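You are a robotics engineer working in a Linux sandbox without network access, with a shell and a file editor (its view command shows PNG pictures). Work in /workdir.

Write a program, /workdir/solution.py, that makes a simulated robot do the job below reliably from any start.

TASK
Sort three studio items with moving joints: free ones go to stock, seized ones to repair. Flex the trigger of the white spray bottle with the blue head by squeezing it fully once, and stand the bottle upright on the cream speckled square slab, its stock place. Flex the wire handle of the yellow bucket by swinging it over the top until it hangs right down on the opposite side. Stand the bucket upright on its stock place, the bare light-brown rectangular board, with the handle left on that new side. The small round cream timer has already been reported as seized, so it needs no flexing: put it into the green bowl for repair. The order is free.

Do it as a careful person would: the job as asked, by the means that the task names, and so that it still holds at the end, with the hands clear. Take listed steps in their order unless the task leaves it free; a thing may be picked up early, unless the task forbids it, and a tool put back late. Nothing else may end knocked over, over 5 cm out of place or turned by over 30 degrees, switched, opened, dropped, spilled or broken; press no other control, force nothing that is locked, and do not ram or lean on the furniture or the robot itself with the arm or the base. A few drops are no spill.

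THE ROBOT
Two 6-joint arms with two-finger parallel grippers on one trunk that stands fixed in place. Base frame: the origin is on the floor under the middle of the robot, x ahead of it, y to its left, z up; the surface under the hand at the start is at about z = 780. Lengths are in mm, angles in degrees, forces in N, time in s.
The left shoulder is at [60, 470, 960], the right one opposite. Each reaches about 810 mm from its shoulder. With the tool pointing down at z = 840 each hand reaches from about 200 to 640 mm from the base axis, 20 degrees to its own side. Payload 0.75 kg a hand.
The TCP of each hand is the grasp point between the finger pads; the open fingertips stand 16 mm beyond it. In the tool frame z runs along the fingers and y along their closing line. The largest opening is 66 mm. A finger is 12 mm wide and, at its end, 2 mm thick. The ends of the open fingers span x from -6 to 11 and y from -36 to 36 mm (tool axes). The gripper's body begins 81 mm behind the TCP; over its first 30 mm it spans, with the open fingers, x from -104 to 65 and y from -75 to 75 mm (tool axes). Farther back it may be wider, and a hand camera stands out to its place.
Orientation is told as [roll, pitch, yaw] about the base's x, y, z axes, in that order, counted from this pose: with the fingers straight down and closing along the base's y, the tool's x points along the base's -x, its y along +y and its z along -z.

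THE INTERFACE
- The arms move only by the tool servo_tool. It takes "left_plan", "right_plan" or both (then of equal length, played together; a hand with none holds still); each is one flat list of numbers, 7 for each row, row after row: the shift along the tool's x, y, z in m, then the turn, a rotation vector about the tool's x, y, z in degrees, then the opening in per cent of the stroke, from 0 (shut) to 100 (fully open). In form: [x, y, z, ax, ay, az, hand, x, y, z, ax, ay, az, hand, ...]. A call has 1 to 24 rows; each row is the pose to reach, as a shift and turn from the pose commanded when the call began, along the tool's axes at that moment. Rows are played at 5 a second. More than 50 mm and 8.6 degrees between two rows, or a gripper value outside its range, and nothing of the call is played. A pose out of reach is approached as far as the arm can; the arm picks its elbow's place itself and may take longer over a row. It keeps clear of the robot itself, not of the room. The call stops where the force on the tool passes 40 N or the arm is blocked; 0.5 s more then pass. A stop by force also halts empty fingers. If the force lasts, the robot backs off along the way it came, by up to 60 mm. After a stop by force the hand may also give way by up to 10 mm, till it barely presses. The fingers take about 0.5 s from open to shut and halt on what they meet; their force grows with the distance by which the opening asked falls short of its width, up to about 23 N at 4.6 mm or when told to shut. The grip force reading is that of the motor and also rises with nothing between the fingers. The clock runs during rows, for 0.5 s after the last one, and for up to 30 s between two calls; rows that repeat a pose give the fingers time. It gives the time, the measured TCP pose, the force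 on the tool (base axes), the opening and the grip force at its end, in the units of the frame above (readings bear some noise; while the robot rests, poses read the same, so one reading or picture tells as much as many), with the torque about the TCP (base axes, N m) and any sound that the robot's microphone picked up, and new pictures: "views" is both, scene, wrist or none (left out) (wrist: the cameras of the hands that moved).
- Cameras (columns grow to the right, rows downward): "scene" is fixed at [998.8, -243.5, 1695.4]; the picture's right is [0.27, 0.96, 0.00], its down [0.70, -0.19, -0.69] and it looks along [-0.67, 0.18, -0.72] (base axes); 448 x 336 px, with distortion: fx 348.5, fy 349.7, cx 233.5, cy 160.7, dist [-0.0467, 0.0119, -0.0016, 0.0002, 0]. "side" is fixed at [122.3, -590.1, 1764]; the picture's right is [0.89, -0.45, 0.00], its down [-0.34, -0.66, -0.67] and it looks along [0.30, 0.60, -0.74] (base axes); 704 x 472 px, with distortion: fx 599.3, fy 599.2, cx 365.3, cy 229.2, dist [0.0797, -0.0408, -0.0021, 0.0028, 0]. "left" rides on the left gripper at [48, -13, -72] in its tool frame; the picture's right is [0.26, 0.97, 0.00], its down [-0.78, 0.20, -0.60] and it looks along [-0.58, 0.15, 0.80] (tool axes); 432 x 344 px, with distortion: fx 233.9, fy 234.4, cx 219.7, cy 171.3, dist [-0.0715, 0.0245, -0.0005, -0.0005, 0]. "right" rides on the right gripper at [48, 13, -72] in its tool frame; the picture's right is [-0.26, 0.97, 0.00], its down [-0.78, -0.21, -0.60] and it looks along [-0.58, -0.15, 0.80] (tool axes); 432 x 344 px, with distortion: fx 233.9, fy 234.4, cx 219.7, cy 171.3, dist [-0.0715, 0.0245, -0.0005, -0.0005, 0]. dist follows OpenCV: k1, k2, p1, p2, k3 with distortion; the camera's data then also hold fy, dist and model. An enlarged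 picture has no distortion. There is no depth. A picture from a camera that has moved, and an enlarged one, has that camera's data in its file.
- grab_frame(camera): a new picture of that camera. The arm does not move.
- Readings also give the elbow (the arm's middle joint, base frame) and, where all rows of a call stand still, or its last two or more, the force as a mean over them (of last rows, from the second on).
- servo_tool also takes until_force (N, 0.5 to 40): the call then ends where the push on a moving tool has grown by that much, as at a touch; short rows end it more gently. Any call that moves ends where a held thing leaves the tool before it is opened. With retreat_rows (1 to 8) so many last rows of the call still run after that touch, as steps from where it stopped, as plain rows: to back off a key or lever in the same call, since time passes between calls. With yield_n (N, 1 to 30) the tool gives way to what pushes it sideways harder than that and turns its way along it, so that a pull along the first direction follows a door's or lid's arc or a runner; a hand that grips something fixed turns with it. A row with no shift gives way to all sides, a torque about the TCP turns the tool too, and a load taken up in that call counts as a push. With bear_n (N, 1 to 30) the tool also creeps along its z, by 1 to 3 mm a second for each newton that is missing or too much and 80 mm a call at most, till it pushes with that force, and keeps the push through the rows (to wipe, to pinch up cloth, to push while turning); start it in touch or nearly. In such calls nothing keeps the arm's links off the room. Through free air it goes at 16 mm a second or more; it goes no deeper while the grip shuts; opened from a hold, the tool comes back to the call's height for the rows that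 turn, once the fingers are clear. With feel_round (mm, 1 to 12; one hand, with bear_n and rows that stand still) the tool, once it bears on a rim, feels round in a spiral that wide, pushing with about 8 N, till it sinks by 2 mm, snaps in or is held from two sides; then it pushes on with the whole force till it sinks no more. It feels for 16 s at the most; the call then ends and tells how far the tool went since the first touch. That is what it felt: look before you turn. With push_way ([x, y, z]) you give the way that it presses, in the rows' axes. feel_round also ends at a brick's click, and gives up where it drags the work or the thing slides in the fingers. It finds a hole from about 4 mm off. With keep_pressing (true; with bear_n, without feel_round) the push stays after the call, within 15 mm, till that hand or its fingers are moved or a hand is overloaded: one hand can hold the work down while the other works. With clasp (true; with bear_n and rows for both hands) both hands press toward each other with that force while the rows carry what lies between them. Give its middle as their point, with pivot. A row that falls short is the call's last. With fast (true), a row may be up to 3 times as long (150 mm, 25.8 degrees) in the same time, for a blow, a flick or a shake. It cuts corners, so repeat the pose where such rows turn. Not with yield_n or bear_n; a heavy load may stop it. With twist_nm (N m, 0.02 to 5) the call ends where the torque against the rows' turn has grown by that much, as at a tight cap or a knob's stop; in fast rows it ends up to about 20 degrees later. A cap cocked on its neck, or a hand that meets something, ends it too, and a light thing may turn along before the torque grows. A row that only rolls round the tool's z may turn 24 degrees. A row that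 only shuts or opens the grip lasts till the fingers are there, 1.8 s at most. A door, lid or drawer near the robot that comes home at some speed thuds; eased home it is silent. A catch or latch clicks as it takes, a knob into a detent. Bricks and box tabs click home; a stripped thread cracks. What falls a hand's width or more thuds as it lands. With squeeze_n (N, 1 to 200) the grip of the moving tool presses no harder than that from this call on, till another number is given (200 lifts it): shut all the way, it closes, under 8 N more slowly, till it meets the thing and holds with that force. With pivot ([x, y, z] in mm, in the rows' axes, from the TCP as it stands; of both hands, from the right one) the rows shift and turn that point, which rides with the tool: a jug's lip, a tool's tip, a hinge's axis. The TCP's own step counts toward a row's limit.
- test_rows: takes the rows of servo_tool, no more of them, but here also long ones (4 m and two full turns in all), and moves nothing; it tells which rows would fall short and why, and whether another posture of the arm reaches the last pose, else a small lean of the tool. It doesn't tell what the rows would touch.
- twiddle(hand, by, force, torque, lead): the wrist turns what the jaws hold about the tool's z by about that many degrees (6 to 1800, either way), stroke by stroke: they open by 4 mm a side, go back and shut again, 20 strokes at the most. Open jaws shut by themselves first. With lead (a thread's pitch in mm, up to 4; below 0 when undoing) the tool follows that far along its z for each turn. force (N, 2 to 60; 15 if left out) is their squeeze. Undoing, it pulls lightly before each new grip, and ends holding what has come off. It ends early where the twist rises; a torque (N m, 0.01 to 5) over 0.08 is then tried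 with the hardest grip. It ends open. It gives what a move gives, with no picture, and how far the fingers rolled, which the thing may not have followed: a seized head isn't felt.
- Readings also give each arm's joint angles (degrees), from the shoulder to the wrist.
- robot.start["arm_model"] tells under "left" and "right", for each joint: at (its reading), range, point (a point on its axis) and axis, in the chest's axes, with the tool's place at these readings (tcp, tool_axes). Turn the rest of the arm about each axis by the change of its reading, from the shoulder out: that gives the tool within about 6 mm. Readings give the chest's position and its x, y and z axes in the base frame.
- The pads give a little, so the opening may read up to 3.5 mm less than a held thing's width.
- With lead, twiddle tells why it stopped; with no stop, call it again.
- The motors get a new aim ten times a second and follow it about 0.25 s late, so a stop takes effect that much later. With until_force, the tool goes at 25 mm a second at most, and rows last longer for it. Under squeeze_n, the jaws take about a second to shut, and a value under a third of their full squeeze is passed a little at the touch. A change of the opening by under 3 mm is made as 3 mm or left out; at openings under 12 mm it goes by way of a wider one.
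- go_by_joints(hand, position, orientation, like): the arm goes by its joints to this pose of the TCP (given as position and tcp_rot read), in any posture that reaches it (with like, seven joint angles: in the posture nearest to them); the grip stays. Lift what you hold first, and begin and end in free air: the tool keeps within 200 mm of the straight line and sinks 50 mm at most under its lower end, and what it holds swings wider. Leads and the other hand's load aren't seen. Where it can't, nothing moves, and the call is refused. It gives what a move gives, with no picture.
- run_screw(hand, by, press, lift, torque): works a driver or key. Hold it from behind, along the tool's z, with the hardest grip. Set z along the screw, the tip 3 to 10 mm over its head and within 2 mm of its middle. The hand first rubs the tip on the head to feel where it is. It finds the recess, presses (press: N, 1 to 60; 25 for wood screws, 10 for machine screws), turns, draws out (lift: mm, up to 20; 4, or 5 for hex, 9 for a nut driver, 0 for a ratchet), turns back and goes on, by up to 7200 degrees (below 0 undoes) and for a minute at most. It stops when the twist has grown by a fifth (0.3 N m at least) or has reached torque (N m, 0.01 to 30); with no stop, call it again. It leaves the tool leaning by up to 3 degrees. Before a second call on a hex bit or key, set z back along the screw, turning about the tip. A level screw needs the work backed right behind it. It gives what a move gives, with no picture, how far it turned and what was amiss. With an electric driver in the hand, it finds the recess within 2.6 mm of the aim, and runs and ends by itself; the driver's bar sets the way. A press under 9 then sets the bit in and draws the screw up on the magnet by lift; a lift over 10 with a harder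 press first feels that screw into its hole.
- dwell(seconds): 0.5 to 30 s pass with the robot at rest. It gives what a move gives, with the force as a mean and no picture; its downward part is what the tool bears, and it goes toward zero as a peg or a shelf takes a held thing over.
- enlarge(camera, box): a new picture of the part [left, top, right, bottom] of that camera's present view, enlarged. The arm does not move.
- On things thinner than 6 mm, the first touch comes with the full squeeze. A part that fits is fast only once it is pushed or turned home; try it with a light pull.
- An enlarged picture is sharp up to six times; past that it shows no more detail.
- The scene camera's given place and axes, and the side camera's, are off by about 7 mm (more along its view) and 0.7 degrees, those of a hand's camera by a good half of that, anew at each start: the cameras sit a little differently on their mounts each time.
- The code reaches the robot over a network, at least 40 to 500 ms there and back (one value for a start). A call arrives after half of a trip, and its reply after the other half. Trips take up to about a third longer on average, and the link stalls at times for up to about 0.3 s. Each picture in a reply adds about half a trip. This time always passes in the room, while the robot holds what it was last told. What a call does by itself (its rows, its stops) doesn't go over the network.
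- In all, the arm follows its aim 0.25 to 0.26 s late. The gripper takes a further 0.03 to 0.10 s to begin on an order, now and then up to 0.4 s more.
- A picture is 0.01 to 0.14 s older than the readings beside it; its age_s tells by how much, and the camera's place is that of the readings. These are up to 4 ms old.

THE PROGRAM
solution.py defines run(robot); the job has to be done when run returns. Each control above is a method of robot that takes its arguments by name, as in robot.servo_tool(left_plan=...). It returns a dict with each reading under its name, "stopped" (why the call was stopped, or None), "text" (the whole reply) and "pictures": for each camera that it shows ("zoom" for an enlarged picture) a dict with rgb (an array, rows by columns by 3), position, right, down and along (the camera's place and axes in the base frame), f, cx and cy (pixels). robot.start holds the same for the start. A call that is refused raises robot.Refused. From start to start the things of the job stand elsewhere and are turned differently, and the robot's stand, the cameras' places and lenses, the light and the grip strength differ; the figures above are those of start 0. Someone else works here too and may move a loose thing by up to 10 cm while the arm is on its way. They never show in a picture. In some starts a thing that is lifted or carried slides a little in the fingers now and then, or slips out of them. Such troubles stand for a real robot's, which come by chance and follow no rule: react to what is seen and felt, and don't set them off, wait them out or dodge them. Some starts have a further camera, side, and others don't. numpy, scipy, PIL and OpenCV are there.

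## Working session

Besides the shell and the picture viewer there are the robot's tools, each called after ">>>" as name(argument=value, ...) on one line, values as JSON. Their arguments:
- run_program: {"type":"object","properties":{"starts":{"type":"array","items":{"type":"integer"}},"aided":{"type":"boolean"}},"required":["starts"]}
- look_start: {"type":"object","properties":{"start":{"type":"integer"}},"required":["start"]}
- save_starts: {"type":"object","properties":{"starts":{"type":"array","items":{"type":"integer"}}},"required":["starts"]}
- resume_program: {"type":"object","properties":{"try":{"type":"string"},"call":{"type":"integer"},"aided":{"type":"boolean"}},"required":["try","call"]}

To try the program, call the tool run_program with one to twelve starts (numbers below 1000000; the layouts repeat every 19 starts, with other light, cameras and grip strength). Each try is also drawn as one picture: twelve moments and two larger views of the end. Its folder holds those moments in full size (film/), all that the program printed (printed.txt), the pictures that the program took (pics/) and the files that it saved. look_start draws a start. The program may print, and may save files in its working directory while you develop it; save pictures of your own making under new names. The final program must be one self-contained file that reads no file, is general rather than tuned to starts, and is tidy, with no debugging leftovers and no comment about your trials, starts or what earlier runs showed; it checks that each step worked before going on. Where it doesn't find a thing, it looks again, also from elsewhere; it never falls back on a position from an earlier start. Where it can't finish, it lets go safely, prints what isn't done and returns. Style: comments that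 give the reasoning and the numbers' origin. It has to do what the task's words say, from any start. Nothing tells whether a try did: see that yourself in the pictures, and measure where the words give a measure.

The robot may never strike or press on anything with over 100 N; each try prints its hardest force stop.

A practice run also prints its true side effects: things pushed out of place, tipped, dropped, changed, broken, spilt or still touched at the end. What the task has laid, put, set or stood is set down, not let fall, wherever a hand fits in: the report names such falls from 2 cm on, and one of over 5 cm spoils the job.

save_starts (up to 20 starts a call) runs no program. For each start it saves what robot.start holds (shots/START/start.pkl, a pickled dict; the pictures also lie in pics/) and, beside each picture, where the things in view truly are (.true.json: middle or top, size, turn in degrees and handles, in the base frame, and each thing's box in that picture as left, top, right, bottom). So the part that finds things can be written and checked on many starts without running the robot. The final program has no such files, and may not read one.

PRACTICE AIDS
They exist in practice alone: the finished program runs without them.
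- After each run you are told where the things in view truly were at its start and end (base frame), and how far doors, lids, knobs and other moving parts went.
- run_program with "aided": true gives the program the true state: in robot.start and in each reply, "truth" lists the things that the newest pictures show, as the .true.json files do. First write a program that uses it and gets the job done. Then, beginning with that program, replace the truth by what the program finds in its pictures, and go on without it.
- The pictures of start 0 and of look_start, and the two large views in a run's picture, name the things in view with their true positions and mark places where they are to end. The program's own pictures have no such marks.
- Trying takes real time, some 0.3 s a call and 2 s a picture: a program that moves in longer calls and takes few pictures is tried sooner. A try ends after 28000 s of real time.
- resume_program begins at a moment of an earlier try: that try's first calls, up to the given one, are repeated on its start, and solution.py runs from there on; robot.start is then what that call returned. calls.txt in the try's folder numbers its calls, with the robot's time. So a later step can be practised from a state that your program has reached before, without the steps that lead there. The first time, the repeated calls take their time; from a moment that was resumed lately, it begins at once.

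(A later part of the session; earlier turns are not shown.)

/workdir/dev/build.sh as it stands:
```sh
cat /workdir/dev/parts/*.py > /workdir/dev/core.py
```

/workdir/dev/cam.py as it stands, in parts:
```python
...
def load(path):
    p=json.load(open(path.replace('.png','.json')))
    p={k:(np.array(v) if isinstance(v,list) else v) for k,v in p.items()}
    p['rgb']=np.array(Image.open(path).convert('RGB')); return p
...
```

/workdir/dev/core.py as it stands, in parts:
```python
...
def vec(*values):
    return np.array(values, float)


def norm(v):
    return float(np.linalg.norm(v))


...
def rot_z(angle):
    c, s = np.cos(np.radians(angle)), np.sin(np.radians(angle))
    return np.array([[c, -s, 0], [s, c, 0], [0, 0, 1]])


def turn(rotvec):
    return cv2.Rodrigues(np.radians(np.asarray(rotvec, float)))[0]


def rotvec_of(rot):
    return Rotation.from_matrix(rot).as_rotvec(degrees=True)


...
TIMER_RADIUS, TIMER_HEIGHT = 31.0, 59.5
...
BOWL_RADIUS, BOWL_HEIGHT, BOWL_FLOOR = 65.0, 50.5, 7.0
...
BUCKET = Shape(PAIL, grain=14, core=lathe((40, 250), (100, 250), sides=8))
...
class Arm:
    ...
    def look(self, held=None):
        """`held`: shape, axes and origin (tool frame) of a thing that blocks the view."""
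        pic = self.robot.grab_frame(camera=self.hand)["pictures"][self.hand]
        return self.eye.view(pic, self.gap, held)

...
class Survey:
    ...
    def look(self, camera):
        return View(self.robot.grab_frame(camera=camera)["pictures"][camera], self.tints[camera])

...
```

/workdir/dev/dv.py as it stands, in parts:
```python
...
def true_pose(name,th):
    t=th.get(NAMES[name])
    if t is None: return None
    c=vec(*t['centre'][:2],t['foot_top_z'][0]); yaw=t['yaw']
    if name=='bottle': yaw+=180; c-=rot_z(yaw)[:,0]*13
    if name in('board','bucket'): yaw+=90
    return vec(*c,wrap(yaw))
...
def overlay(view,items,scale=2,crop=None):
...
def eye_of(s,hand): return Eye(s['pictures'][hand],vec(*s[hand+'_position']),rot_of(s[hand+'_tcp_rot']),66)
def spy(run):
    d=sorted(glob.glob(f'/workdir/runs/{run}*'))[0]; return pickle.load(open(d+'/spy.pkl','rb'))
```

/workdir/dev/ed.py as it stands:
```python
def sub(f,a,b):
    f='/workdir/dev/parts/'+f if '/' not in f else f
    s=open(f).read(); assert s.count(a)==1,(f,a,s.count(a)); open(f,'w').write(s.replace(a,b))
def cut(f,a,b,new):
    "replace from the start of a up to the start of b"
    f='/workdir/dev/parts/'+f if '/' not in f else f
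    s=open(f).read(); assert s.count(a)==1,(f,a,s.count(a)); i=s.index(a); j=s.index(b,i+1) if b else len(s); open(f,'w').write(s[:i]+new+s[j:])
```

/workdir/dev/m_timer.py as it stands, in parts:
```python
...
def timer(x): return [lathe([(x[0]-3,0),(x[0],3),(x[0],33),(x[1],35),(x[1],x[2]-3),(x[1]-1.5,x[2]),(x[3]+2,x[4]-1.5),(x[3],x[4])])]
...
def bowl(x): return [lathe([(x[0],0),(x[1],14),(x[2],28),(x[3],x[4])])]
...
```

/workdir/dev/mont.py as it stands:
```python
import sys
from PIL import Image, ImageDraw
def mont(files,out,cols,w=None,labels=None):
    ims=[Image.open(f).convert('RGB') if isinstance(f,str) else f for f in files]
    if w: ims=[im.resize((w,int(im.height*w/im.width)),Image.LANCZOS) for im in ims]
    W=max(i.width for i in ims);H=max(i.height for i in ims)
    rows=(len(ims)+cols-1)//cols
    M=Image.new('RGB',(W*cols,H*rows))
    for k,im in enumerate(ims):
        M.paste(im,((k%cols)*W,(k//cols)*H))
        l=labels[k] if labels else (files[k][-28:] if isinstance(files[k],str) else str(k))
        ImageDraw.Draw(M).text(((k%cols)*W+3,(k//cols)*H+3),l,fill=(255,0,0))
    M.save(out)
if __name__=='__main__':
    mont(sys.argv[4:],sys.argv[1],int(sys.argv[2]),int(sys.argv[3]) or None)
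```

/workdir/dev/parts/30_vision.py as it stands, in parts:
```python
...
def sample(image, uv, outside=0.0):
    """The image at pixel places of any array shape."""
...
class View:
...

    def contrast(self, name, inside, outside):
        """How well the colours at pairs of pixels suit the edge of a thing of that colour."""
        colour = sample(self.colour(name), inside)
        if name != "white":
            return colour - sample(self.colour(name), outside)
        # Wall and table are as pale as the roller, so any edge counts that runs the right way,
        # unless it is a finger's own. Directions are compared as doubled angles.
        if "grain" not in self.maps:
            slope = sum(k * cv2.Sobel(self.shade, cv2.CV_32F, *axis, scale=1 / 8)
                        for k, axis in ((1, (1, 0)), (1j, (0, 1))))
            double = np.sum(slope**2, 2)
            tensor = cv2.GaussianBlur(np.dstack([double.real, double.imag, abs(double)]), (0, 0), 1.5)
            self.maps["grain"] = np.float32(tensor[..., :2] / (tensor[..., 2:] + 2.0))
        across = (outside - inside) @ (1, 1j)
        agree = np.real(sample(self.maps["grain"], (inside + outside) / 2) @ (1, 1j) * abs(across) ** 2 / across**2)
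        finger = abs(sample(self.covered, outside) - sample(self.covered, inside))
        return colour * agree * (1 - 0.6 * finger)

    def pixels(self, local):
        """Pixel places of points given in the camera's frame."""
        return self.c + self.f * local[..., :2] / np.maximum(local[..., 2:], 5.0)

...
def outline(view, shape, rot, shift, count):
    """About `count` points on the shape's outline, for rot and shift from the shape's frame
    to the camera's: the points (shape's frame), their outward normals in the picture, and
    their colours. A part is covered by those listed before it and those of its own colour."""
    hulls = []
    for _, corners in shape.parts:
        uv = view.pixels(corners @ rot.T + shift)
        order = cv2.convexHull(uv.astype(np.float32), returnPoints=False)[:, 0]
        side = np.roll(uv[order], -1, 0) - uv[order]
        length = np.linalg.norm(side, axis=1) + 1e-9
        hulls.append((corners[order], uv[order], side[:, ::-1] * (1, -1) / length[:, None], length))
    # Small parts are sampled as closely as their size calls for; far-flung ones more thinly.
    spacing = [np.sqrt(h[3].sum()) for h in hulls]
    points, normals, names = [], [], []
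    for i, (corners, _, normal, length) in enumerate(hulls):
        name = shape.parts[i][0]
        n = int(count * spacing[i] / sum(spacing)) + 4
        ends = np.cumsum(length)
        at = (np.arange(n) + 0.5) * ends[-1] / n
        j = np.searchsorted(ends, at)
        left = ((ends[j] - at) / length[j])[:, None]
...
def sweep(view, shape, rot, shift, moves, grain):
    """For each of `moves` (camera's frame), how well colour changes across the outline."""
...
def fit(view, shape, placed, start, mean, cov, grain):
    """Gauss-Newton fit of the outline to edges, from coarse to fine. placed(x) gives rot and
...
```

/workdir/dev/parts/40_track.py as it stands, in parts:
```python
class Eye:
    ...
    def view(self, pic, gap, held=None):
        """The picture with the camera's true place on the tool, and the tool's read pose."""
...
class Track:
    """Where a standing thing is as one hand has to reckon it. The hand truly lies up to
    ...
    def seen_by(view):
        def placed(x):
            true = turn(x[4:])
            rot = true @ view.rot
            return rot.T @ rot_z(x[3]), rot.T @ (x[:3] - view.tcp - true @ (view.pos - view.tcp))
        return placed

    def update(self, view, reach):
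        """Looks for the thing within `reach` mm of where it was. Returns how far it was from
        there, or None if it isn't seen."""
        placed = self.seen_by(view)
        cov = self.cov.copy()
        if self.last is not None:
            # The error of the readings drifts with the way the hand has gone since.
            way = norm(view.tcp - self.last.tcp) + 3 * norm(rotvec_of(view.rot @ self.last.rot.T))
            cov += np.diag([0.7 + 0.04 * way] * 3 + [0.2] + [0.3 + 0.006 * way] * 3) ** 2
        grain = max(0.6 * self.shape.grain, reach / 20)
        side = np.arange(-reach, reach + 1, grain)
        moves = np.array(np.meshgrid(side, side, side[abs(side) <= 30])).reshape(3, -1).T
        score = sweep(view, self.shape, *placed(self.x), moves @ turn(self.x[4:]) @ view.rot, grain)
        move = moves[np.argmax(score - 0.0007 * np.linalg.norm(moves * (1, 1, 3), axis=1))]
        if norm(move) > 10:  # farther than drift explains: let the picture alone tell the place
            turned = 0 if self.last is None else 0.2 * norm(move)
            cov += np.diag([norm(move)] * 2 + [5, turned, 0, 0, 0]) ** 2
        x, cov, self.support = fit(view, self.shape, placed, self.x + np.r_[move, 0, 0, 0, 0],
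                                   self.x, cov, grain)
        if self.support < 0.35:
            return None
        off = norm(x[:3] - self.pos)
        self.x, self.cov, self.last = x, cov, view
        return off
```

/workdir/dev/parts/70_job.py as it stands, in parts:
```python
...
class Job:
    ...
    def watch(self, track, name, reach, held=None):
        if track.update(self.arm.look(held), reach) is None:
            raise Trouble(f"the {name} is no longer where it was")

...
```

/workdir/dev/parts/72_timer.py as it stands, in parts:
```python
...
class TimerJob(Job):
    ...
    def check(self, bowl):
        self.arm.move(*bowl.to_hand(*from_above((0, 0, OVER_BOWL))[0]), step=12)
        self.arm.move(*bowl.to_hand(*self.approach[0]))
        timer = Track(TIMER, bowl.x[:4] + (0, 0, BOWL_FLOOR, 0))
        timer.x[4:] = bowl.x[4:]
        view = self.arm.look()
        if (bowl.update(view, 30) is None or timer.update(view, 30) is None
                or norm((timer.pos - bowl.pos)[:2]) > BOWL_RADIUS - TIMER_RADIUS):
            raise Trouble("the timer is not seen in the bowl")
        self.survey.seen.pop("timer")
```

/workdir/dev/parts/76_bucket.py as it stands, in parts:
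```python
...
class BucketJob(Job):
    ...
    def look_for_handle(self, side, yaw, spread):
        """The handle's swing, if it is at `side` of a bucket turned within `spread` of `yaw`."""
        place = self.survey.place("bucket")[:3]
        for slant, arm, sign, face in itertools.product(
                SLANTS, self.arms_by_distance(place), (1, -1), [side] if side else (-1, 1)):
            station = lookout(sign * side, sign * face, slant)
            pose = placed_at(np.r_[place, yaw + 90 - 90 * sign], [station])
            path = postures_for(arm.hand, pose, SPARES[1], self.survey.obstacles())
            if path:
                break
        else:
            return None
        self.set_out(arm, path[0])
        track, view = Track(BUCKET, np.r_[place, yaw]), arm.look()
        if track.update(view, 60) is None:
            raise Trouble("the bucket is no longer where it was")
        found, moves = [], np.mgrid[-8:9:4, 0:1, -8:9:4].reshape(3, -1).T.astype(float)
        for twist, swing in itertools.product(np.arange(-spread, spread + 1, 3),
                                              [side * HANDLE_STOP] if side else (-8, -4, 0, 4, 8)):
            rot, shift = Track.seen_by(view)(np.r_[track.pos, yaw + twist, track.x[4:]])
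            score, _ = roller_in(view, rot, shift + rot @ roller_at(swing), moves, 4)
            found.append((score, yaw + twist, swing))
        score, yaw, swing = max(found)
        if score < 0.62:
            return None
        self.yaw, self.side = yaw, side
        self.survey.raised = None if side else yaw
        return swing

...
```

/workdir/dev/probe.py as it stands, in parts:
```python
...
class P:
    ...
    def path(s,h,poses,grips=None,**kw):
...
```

View /workdir/dev/m.png

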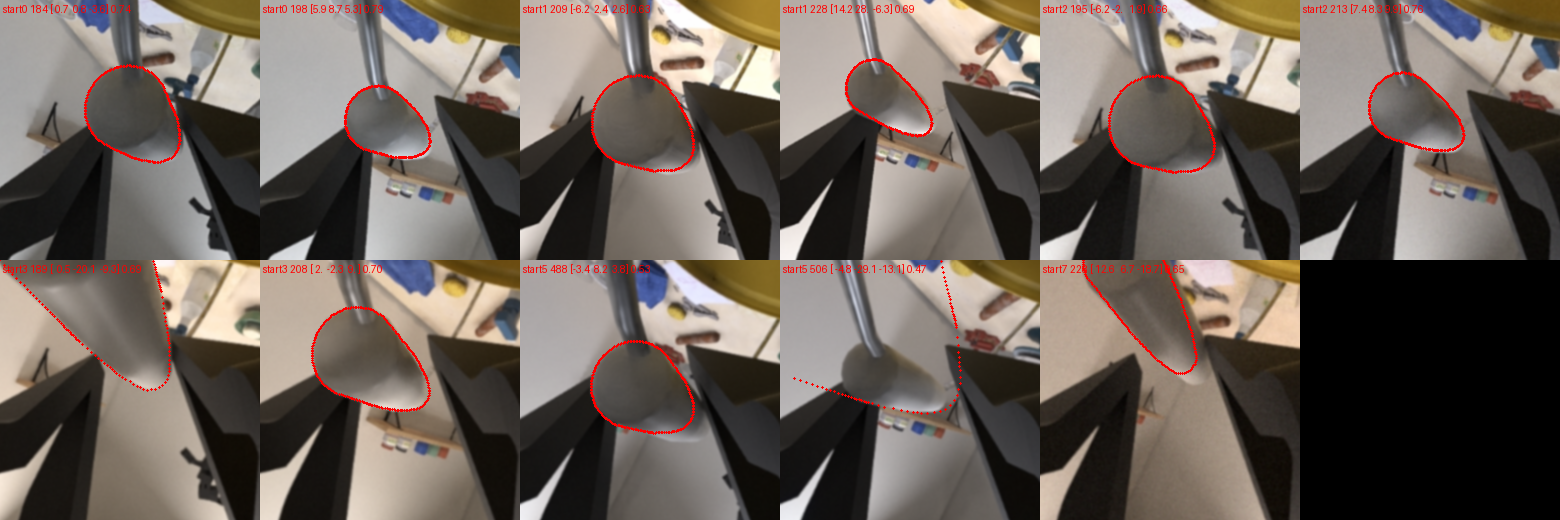

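```bash
cd /workdir/dev; cat > /tmp/e3.py <<'E'
import sys; sys.path.insert(0,'/workdir/dev')
from ed import *
cut('30_vision.py','    def contrast(','    def pixels(','''    def contrast(self, name, inside, outside):
        """How well the colours at pairs of pixels suit the edge of a thing of that colour."""
        colour = sample(self.colour(name), inside)
        if name != "white":
            return colour - sample(self.colour(name), outside)
        # Wall and table are as pale as the roller, so any edge counts that runs the right way,
        # unless it is a finger's own. Directions are compared as doubled complex angles.
        if "edges" not in self.maps:
            dx, dy = (cv2.Sobel(self.shade, cv2.CV_32F, *axis, scale=1 / 8) for axis in ((1, 0), (0, 1)))
            double = np.sum((dx + 1j * dy) ** 2, 2)
            mean = cv2.GaussianBlur(np.dstack([double.real, double.imag, abs(double)]), (0, 0), 1.5)
            self.maps["edges"] = np.float32(mean[..., :2] / (mean[..., 2:] + 2.0))
        across = (outside - inside) @ (1, 1j)
        edge = sample(self.maps["edges"], (inside + outside) / 2) @ (1, 1j)
        finger = abs(sample(self.covered, outside) - sample(self.covered, inside))
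        return colour * np.maximum(np.real(edge * across.conj() / across) * (1 - 0.6 * finger),
                                   sample(self.colour("yellow"), outside))

''')
sub('30_vision.py','''        length = np.linalg.norm(side, axis=1) + 1e-9
        hulls.append((corners[order], uv[order], side[:, ::-1] * (1, -1) / length[:, None], length))
    # Small parts are sampled as closely as their size calls for; far-flung ones more thinly.
''','''        normal = side[:, ::-1] * (1, -1) / (np.linalg.norm(side, axis=1, keepdims=True) + 1e-9)
        near = np.clip(uv[order], -0.3 * view.size, 1.3 * view.size)  # what is far out gets few points
        length = np.linalg.norm(np.roll(near, -1, 0) - near, axis=1) + 1e-6
        hulls.append((corners[order], uv[order], normal, length))
''')
cut('40_track.py','    def update(self, view, reach):',None,'''    def drift(self, view):
        """The error of the readings drifts with the way the hand has gone since the last look."""
        if self.last is not None:
            way = norm(view.tcp - self.last.tcp) + 3 * norm(rotvec_of(view.rot @ self.last.rot.T))
            self.cov = self.cov + np.diag([0.7 + 0.04 * way] * 3 + [0.2] + [0.3 + 0.006 * way] * 3) ** 2
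        self.last = view

    def update(self, view, reach):
        """Looks for the thing within `reach` mm of where it was. Returns whether it is seen."""
        placed, first = self.seen_by(view), self.last is None
        self.drift(view)
        grain = max(0.6 * self.shape.grain, reach / 20)
        side = np.arange(-reach, reach + 1, grain)
        moves = np.array(np.meshgrid(side, side, side[abs(side) <= 30])).reshape(3, -1).T
        score = sweep(view, self.shape, *placed(self.x), moves @ turn(self.x[4:]) @ view.rot, grain)
        move = moves[np.argmax(score - 0.0007 * np.linalg.norm(moves * (1, 1, 3), axis=1))]
        tries = [(move, grain)]
        if first:  # the tool's turn is unknown yet, so no mere shift may match the whole outline
            tries += [(move, 3 * grain), (0 * move, 3 * grain)]
        fits = []
        for move, grain in tries:
            # Farther than drift explains, the thing has been moved, and maybe turned.
            far = norm(move) * (norm(move) > 10)
            cov = self.cov + np.diag([far, far, min(far, 5), 0 if first else 0.2 * far, 0, 0, 0]) ** 2
            fits.append(fit(view, self.shape, placed, self.x + np.r_[move, 0, 0, 0, 0], self.x, cov, grain))
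        x, cov, self.support = max(fits, key=lambda found: found[2])
        if self.support > 0.35:
            self.x, self.cov = x, cov
        return self.support > 0.35


''')
sub('70_job.py','if track.update(self.arm.look(held), reach) is None:','if not track.update(self.arm.look(held), reach):')
sub('72_timer.py','''        if (bowl.update(view, 30) is None or timer.update(view, 30) is None
                or norm((timer.pos - bowl.pos)[:2]) > BOWL_RADIUS - TIMER_RADIUS):''','''        if not (bowl.update(view, 30) and timer.update(view, 30)
                and norm((timer.pos - bowl.pos)[:2]) < BOWL_RADIUS - TIMER_RADIUS):''')
sub('76_bucket.py','if track.update(view, 60) is None:','if not track.update(view, 60):')
E
python3 /tmp/e3.py; sh build.sh; cat > t_first.py <<'E'
from dv import *
import sys,re
ims=[];lab=[]
for d in sys.argv[1:]:
    s,p=pickle.load(open(f'/workdir/runs/{d}/spy.pkl','rb')); P={n:(pics,th) for n,_,_,pics,th in p}; seen=set()
    for l in open(f'/workdir/runs/{d}/log.txt'):
        m=re.match(r'(\d+) \d+s   track bucket off',l)
        if not m: continue
        n=int(m[1]); pics,th=P[n]; hand=list(pics)[0]; view=eye_of(s,hand).view(pics[hand],66)
        key=tuple((view.tcp/60).round())
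        if key in seen: continue
        seen.add(key)
        T=true_pose('bucket',th); res=[]
        for e in((0,0),(15,10),(-15,10),(5,-20)):
            t=Track(BUCKET,T+vec(*e,0,0)); t0=time.time(); ok=t.update(view,60); res.append('%s %.2f'%((t.x-np.r_[T,0,0,0])[:3].round(),t.support))
        print(d,n,*res,t.x[4:],'%.1fs'%(time.time()-t0))
        ims.append(overlay(view,[(BUCKET,Track.seen_by(view)(t.x))],1)); lab.append('%s %d'%(d[-6:],n))
mont(ims,'m.png',6,300,lab)
E
python3 t_first.py 019_start0 020_start{1,2,3,5,7,11}
```

```text
019_start0 161 [ 3. 15.  6.] 0.72 [ 3. 16.  6.] 0.74 [ 3. 15.  6.] 0.74 [ 3. 13.  6.] 0.74 [ 1.8  0.6 -1.1] 0.1s
019_start0 213 [0. 0. 0.] 0.32 [15. 10.  0.] 0.34 [-15.  10.   0.] 0.32 [  5. -20.   0.] 0.34 [0. 0. 0.] 0.1s
020_start1 186 [  0. -17.  -3.] 0.74 [66.  8. -5.] 0.57 [ -1. -22.  -4.] 0.74 [ -1. -22.  -3.] 0.72 [-0.9  0.3  0.3] 0.1s
020_start1 267 [-15.   7.   7.] 0.64 [-4.  7.  8.] 0.64 [-16.   7.   8.] 0.63 [-9.  3.  8.] 0.65 [-0.9 -1.7  0.2] 0.1s
020_start2 176 [ 3. 11.  6.] 0.75 [ 3. 13.  7.] 0.74 [ 3. 12.  6.] 0.74 [ 3. 10.  6.] 0.74 [ 2.9  1.3 -0.7] 0.1s
020_start2 228 [-11.  -4. -11.] 0.69 [ -8.  -2. -11.] 0.70 [-13.  -6. -11.] 0.69 [-13.  -6. -11.] 0.69 [ 0.8  3.9 -0.3] 0.1s
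020_start3 164 [31. 29.  9.] 0.58 [30. 29.  9.] 0.66 [ 5. 17.  6.] 0.75 [3. 9. 6.] 0.77 [ 1.3  2.7 -2. ] 0.1s
020_start3 223 [-12.   5. -10.] 0.68 [-12.   6.  -9.] 0.72 [-13.   5.  -9.] 0.68 [-13.   5.  -9.] 0.71 [ 4.1  1.6 -0. ] 0.1s
020_start5 462 [  3. -35.  -5.] 0.73 [  3. -35.  -5.] 0.72 [  3. -35.  -4.] 0.73 [  3. -32.  -6.] 0.74 [0.9 0.2 0.9] 0.1s
020_start5 586 [ 6.  2. -2.] 0.70 [ 7.  4. -2.] 0.70 [ 6.  3. -1.] 0.72 [ 5. -0. -1.] 0.68 [ 1.6  3.7 -0.5] 0.1s
020_start5 591 [-16.   3.  13.] 0.67 [-11.   7.  12.] 0.66 [-17.   3.  12.] 0.67 [-16.   3.  12.] 0.67 [-2.6 -1.2 -0.2] 0.1s
020_start5 656 [6. 1. 2.] 0.64 [7. 3. 1.] 0.66 [5. 2. 1.] 0.66 [ 6. -3.  3.] 0.64 [ 0.9  3.1 -0.3] 0.1s
020_start5 661 [-16.   4.  11.] 0.69 [-13.   7.  11.] 0.69 [-18.   4.  12.] 0.67 [-17.   3.  11.] 0.68 [-2.6 -1.4 -0.3] 0.1s
020_start7 209 [ 5. -8. -1.] 0.74 [ 5. -7. -0.] 0.75 [ 5. -8. -0.] 0.74 [  5. -12.   1.] 0.74 [ 2.8  1.1 -0.5] 0.1s
020_start7 245 [ 21. -31.  -6.] 0.40 [ 24. -29.  -6.] 0.41 [ 20. -32.  -5.] 0.42 [ 18. -33.  -6.] 0.41 [-0.3 -0.6  0.1] 0.1s
020_start11 168 [-1. -6. -1.] 0.76 [52. 17. -4.] 0.62 [-1. -4. -2.] 0.76 [ -1. -10.  -1.] 0.75 [-1.7  0.8 -0.6] 0.1s
020_start11 185 [-12.  -8.   1.] 0.81 [-11.  -7.   1.] 0.81 [-14.  -7.  -1.] 0.81 [-10.  -8.   2.] 0.81 [-2.5  3.2  0.8] 0.1s
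020_start11 190 [-3.  7. -0.] 0.53 [-1.  8.  0.] 0.53 [-9. 13. -2.] 0.54 [-3.  8. -0.] 0.53 [ 0.1 -0.5 -0. ] 0.1s
020_start11 194 [3. 2. 2.] 0.77 [8. 3. 1.] 0.77 [-36.  36.   4.] 0.70 [3. 1. 1.] 0.77 [ 0.1 -1.4  0.5] 0.1s
020_start11 214 [-3.  7. -1.] 0.54 [2. 7. 1.] 0.53 [-9. 12. -2.] 0.53 [-4.  9. -1.] 0.54 [ 0.1 -0.5 -0.1] 0.1s
```

```bash
cd /workdir/dev; cat > /tmp/e4.py <<'E'
import sys; sys.path.insert(0,'/workdir/dev')
from ed import *
sub('30_vision.py','-0.3 * view.size, 1.3 * view.size','-0.15 * view.size, 1.15 * view.size')
cut('40_track.py','        move = moves[np.argmax(score - 0.0007',None,'''        score -= 0.0007 * np.linalg.norm(moves * (1, 1, 3), axis=1)
        # A picture tells distance worst, so the best match of each 25 mm of distance is fitted.
        ray = self.pos + rot_z(self.yaw) @ self.shape.core.mean(0) - view.pos
        layers, fits = np.round(moves @ ray / norm(ray) / 25), []
        for layer in np.unique(layers[score > 0.5 * score.max() - 0.001]):
            move = moves[np.argmax(np.where(layers == layer, score, -1))]
            # Farther off than drift explains, the thing has been moved, and maybe turned.
            far = norm(move) * (norm(move) > 10)
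            cov = self.cov + np.diag([far, far, min(far, 5), 0 if first else 0.2 * far, 0, 0, 0]) ** 2
            fits.append(fit(view, self.shape, placed, self.x + np.r_[move, 0, 0, 0, 0], self.x, cov, grain))
        x, cov, self.support = max(fits, key=lambda found: found[2] - 0.001 * norm(found[0] - self.x))
        if self.support > 0.35:
            self.x, self.cov = x, cov
        return self.support > 0.35


''')
E
python3 /tmp/e4.py; sh build.sh; python3 t_first.py 019_start0 020_start{1,2,3,5,7,11} | cut -c1-140
```

```text
019_start0 161 [ 3. 19.  6.] 0.75 [ 4. 20.  8.] 0.80 [ 4. 19.  8.] 0.83 [ 3. 17.  7.] 0.74 [ 1.8  0.5 -0.2] 0.1s
019_start0 213 [-6.  1. -7.] 0.39 [-3. 14. -6.] 0.37 [-6.  8. -6.] 0.39 [-11. -14.  -4.] 0.47 [ 1.9  2.  -0.1] 0.1s
020_start1 186 [ -0. -23.  -2.] 0.76 [ -0. -23.  -2.] 0.76 [ -0. -23.  -2.] 0.77 [ -0. -24.  -1.] 0.75 [-0.9  0.1  0. ] 0.1s
020_start1 267 [-16.   8.   7.] 0.69 [-15.   8.   6.] 0.68 [-19.   9.   7.] 0.67 [ 3. -3.  6.] 0.67 [-1.1 -2.3  0.1] 0.1s
020_start2 176 [ 3. 12.  6.] 0.77 [ 3. 13.  7.] 0.76 [ 3. 12.  6.] 0.79 [ 3. 11.  7.] 0.77 [ 2.8  1.3 -0.3] 0.1s
020_start2 228 [-13.  -6. -11.] 0.69 [-12.  -5. -11.] 0.71 [-14.  -6. -11.] 0.69 [-13.  -6. -11.] 0.72 [0.8 3.7 0.1] 0.1s
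020_start3 164 [ 4. 16.  6.] 0.76 [ 5. 17.  7.] 0.75 [ 5. 18.  7.] 0.78 [ 5. 17.  7.] 0.79 [ 1.3  2.6 -0.2] 0.1s
020_start3 223 [-13.   5.  -8.] 0.74 [-12.   6.  -9.] 0.74 [-13.   5.  -9.] 0.73 [-13.   5.  -8.] 0.74 [ 4.1  1.6 -0. ] 0.1s
020_start5 462 [  3. -36.  -3.] 0.77 [  3. -35.  -4.] 0.76 [  3. -36.  -3.] 0.77 [  3. -36.  -3.] 0.76 [ 0.8 -0.2  0.1] 0.1s
020_start5 586 [ 6.  2. -1.] 0.71 [ 6.  3. -1.] 0.72 [ 6.  2. -1.] 0.72 [ 6.  2. -1.] 0.70 [ 1.9  3.6 -0.3] 0.1s
020_start5 591 [-17.   3.  12.] 0.72 [-17.   4.  12.] 0.71 [-23.   7.  14.] 0.67 [-17.   3.  12.] 0.70 [-2.5 -1.2 -0. ] 0.1s
020_start5 656 [6. 1. 2.] 0.68 [7. 3. 1.] 0.67 [6. 1. 1.] 0.69 [ 6. -1.  2.] 0.63 [ 1.2  3.2 -0.1] 0.1s
020_start5 661 [-18.   4.  11.] 0.71 [-18.   4.  11.] 0.71 [-20.   4.  13.] 0.70 [-18.   3.  11.] 0.71 [-2.5 -1.3 -0.1] 0.1s
020_start7 209 [ 5. -8. -1.] 0.77 [ 5. -8. -1.] 0.76 [ 6. -8.  2.] 0.78 [ 5. -9.  0.] 0.77 [ 2.8  1.3 -0.1] 0.1s
020_start7 245 [  1. -23.  -2.] 0.46 [ 20. -31.  -6.] 0.47 [ -4. -25.  -1.] 0.47 [ 19. -32.  -5.] 0.47 [-0.1 -0.7  0.2] 0.1s
020_start11 168 [-1. -6. -3.] 0.75 [-1. -5. -2.] 0.75 [-2. -6. -3.] 0.76 [-1. -8. -1.] 0.77 [-1.7  0.7 -0.1] 0.1s
020_start11 185 [-13.  -9.   1.] 0.84 [-10.  -8.   2.] 0.83 [-13.  -9.   1.] 0.84 [-14.  -9.   1.] 0.84 [-2.3  3.2  0.1] 0.1s
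020_start11 190 [-2.  6. -0.] 0.58 [-2.  9.  0.] 0.58 [-6. 13. -1.] 0.59 [-0.  2.  0.] 0.58 [-0.3 -0.9 -0.1] 0.1s
020_start11 194 [3. 2. 2.] 0.77 [6. 3. 1.] 0.79 [2. 2. 2.] 0.79 [3. 2. 1.] 0.77 [ 0.1 -1.4  0.3] 0.1s
020_start11 214 [-4.  8. -1.] 0.59 [-3.  9. -0.] 0.59 [-7. 12. -2.] 0.58 [1. 1. 0.] 0.58 [-0.5 -1.1 -0.1] 0.1s
```

```bash
cd /workdir/runs; cut -c1-170 020_start2/log.txt | grep -v "sight" | awk '/picked \(.timer/{f=1} f' | head -22; grep -h "fingers.*(0,)" 0{18,19,20}_*/log.txt | awk '{for(i=1;i<=NF;i++) if($i=="grip") print $(i+1)}' | sort -n | tr '\n' ' '
```

```text
60 38s picked ('timer', 62.0, 78.5) p [317.4 224.6 898.3] q [ 44.   8. 112.   0.  61.   1.] gap 60.7 grip 25.9 F [ 2.4 -1.9 -8.7]
61 38s   TRUE timer [315. 222. 877.  -1.   0.]
64 43s   TRUE timer [301. 445. 874.  37.   1.]
64 43s   track bowl off 7.7 [292.3 437.2 780.8  -6.5  -0.7  -1.7  -1.6] sup 0.64
66 44s   TRUE timer [292. 438. 865.  36.   1.]
66 44s   track bowl off 2.0 [292.1 439.2 780.6  -6.4   0.   -1.8  -2.1] sup 0.67
66 44s close_in bowl err [ 2.  -0.6  1. ]
68 49s STOP stopped in row 9 (left hand): the force on the tool changed by as much as was asked; the commanded pose now li
68 49s set_down level 823.6 p [296.7 436.9 825.7] q [  8.  -1. 142.  -1.  39.   4.] gap 60.7 grip 26.1 F [ 2.1 -0.4 -2.6]
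69 49s   TRUE timer [295. 437. 804.  36.   1.]
70 51s fingers left (66.0,) {} p [294.8 437.5 825.7] q [  8.  -1. 142.  -1.  40.   4.] gap 66.0 grip 0.0 F [ 3.1 -1.5 -2.6]
74 55s   track bowl off 1.7 [292.5 440.9 780.5  -6.5   0.4  -2.   -2.3] sup 0.94
74 55s   track timer off None [292.1 439.2 787.6  -6.4   0.   -1.8  -2.1] sup 0.21
74 55s PRINT timer into the bowl: the timer is not seen in the bowl; looking again
75 57s fingers left (66.0,) {} p [ 223.1  447.  1000.6] q [  8. -36. 133.   0.  84.   4.] gap 66.0 grip 0.1 F [ 2.3  0.3 -9.6]
78 61s travel left p [ 298.7  470.2 1158.4] q [ -0. -19.  91.   0. 109.   0.] gap 66.0 grip 0.0 F [-10.7   0.5 -13.3]
80 61s confirm bowl True
85 61s PRINT done: timer into the bowl
87 61s confirm slab True
94 77s travel left p [391.   63.1 963.2] q [ 72.  32.  99.  84. -75. -49.] gap 66.0 grip 0.1 F [ 0.6 -4.8  4.9]
95 77s   track bottle off 18.2 [526.1  50.8 766.9  89.9   3.9   1.    0.5] sup 0.89
98 80s   track bottle off 4.2 [526.   50.8 771.1  89.8   3.8  -0.5   0.6] sup 0.76
16.3 20.5 21.0 21.0 21.0 21.4 22.6 22.6 22.8 22.8 22.9 23.0 23.0 23.1 23.3 23.3 24.8 25.0 25.0 25.2 25.8 26.0 26.2 31.5 31.6 31.8 32.0 32.2 32.2 32.3 32.4 32.5 32.6 32.7 32.8 32.9 33.0 33.1 33.1 33.2 33.2 33.3 33.4 33.5 
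```

```bash
cd /workdir/runs; python3 ../dev/mont.py ../dev/m.png 3 432 020_start2/v074.jpg 020_start5/v070.jpg 020_start11/v058.jpg; grep -H "fingers.*(0,)" 020_start{1,2,3,7}/log.txt | grep "gap 5" | cut -c1-150; grep "TRUE trigger" 020_start{1,2,3,7}/log.txt
```

```text
020_start2/log.txt:113 95s fingers left (0,) {} p [519.9  65.1 932.9] q [ 57.  42.  85.  76. -60. -47.] gap 51.0 grip 25.0 F [ 4.6 -6.9  4. ]
020_start2/log.txt:115 96s fingers left (0,) {} p [519.7  65.  932.9] q [ 57.  42.  85.  76. -60. -47.] gap 51.0 grip 25.0 F [ 3.4 -4.2  4.2]
020_start3/log.txt:100 89s fingers left (0,) {} p [556.1  56.8 944.2] q [ 55.  47.  76.  74. -59. -56.] gap 50.6 grip 32.4 F [-8.5 10.8  5.3]
020_start3/log.txt:102 91s fingers left (0,) {} p [556.2  56.8 944.2] q [ 55.  47.  76.  74. -59. -56.] gap 50.6 grip 32.2 F [-7.   9.9  5.7]
020_start7/log.txt:113 122s fingers right (0,) {} p [631.  -55.5 939. ] q [ 48.  55.  59.  76. -48. -66.] gap 50.2 grip 21.4 F [-12.8 -13.7   6. ]
020_start7/log.txt:115 124s fingers right (0,) {} p [631.2 -55.6 939.1] q [ 48.  55.  59.  76. -48. -66.] gap 50.2 grip 21.0 F [-11.8 -11.7   4.5]
020_start1/log.txt:89 82s   TRUE trigger [22.]
020_start1/log.txt:93 86s   TRUE trigger [-0.]
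020_start2/log.txt:114 95s   TRUE trigger [22.]
020_start2/log.txt:118 98s   TRUE trigger [1.5]
020_start3/log.txt:101 89s   TRUE trigger [22.]
020_start3/log.txt:105 93s   TRUE trigger [1.1]
020_start7/log.txt:114 122s   TRUE trigger [22.]
020_start7/log.txt:118 126s   TRUE trigger [-0.]
```

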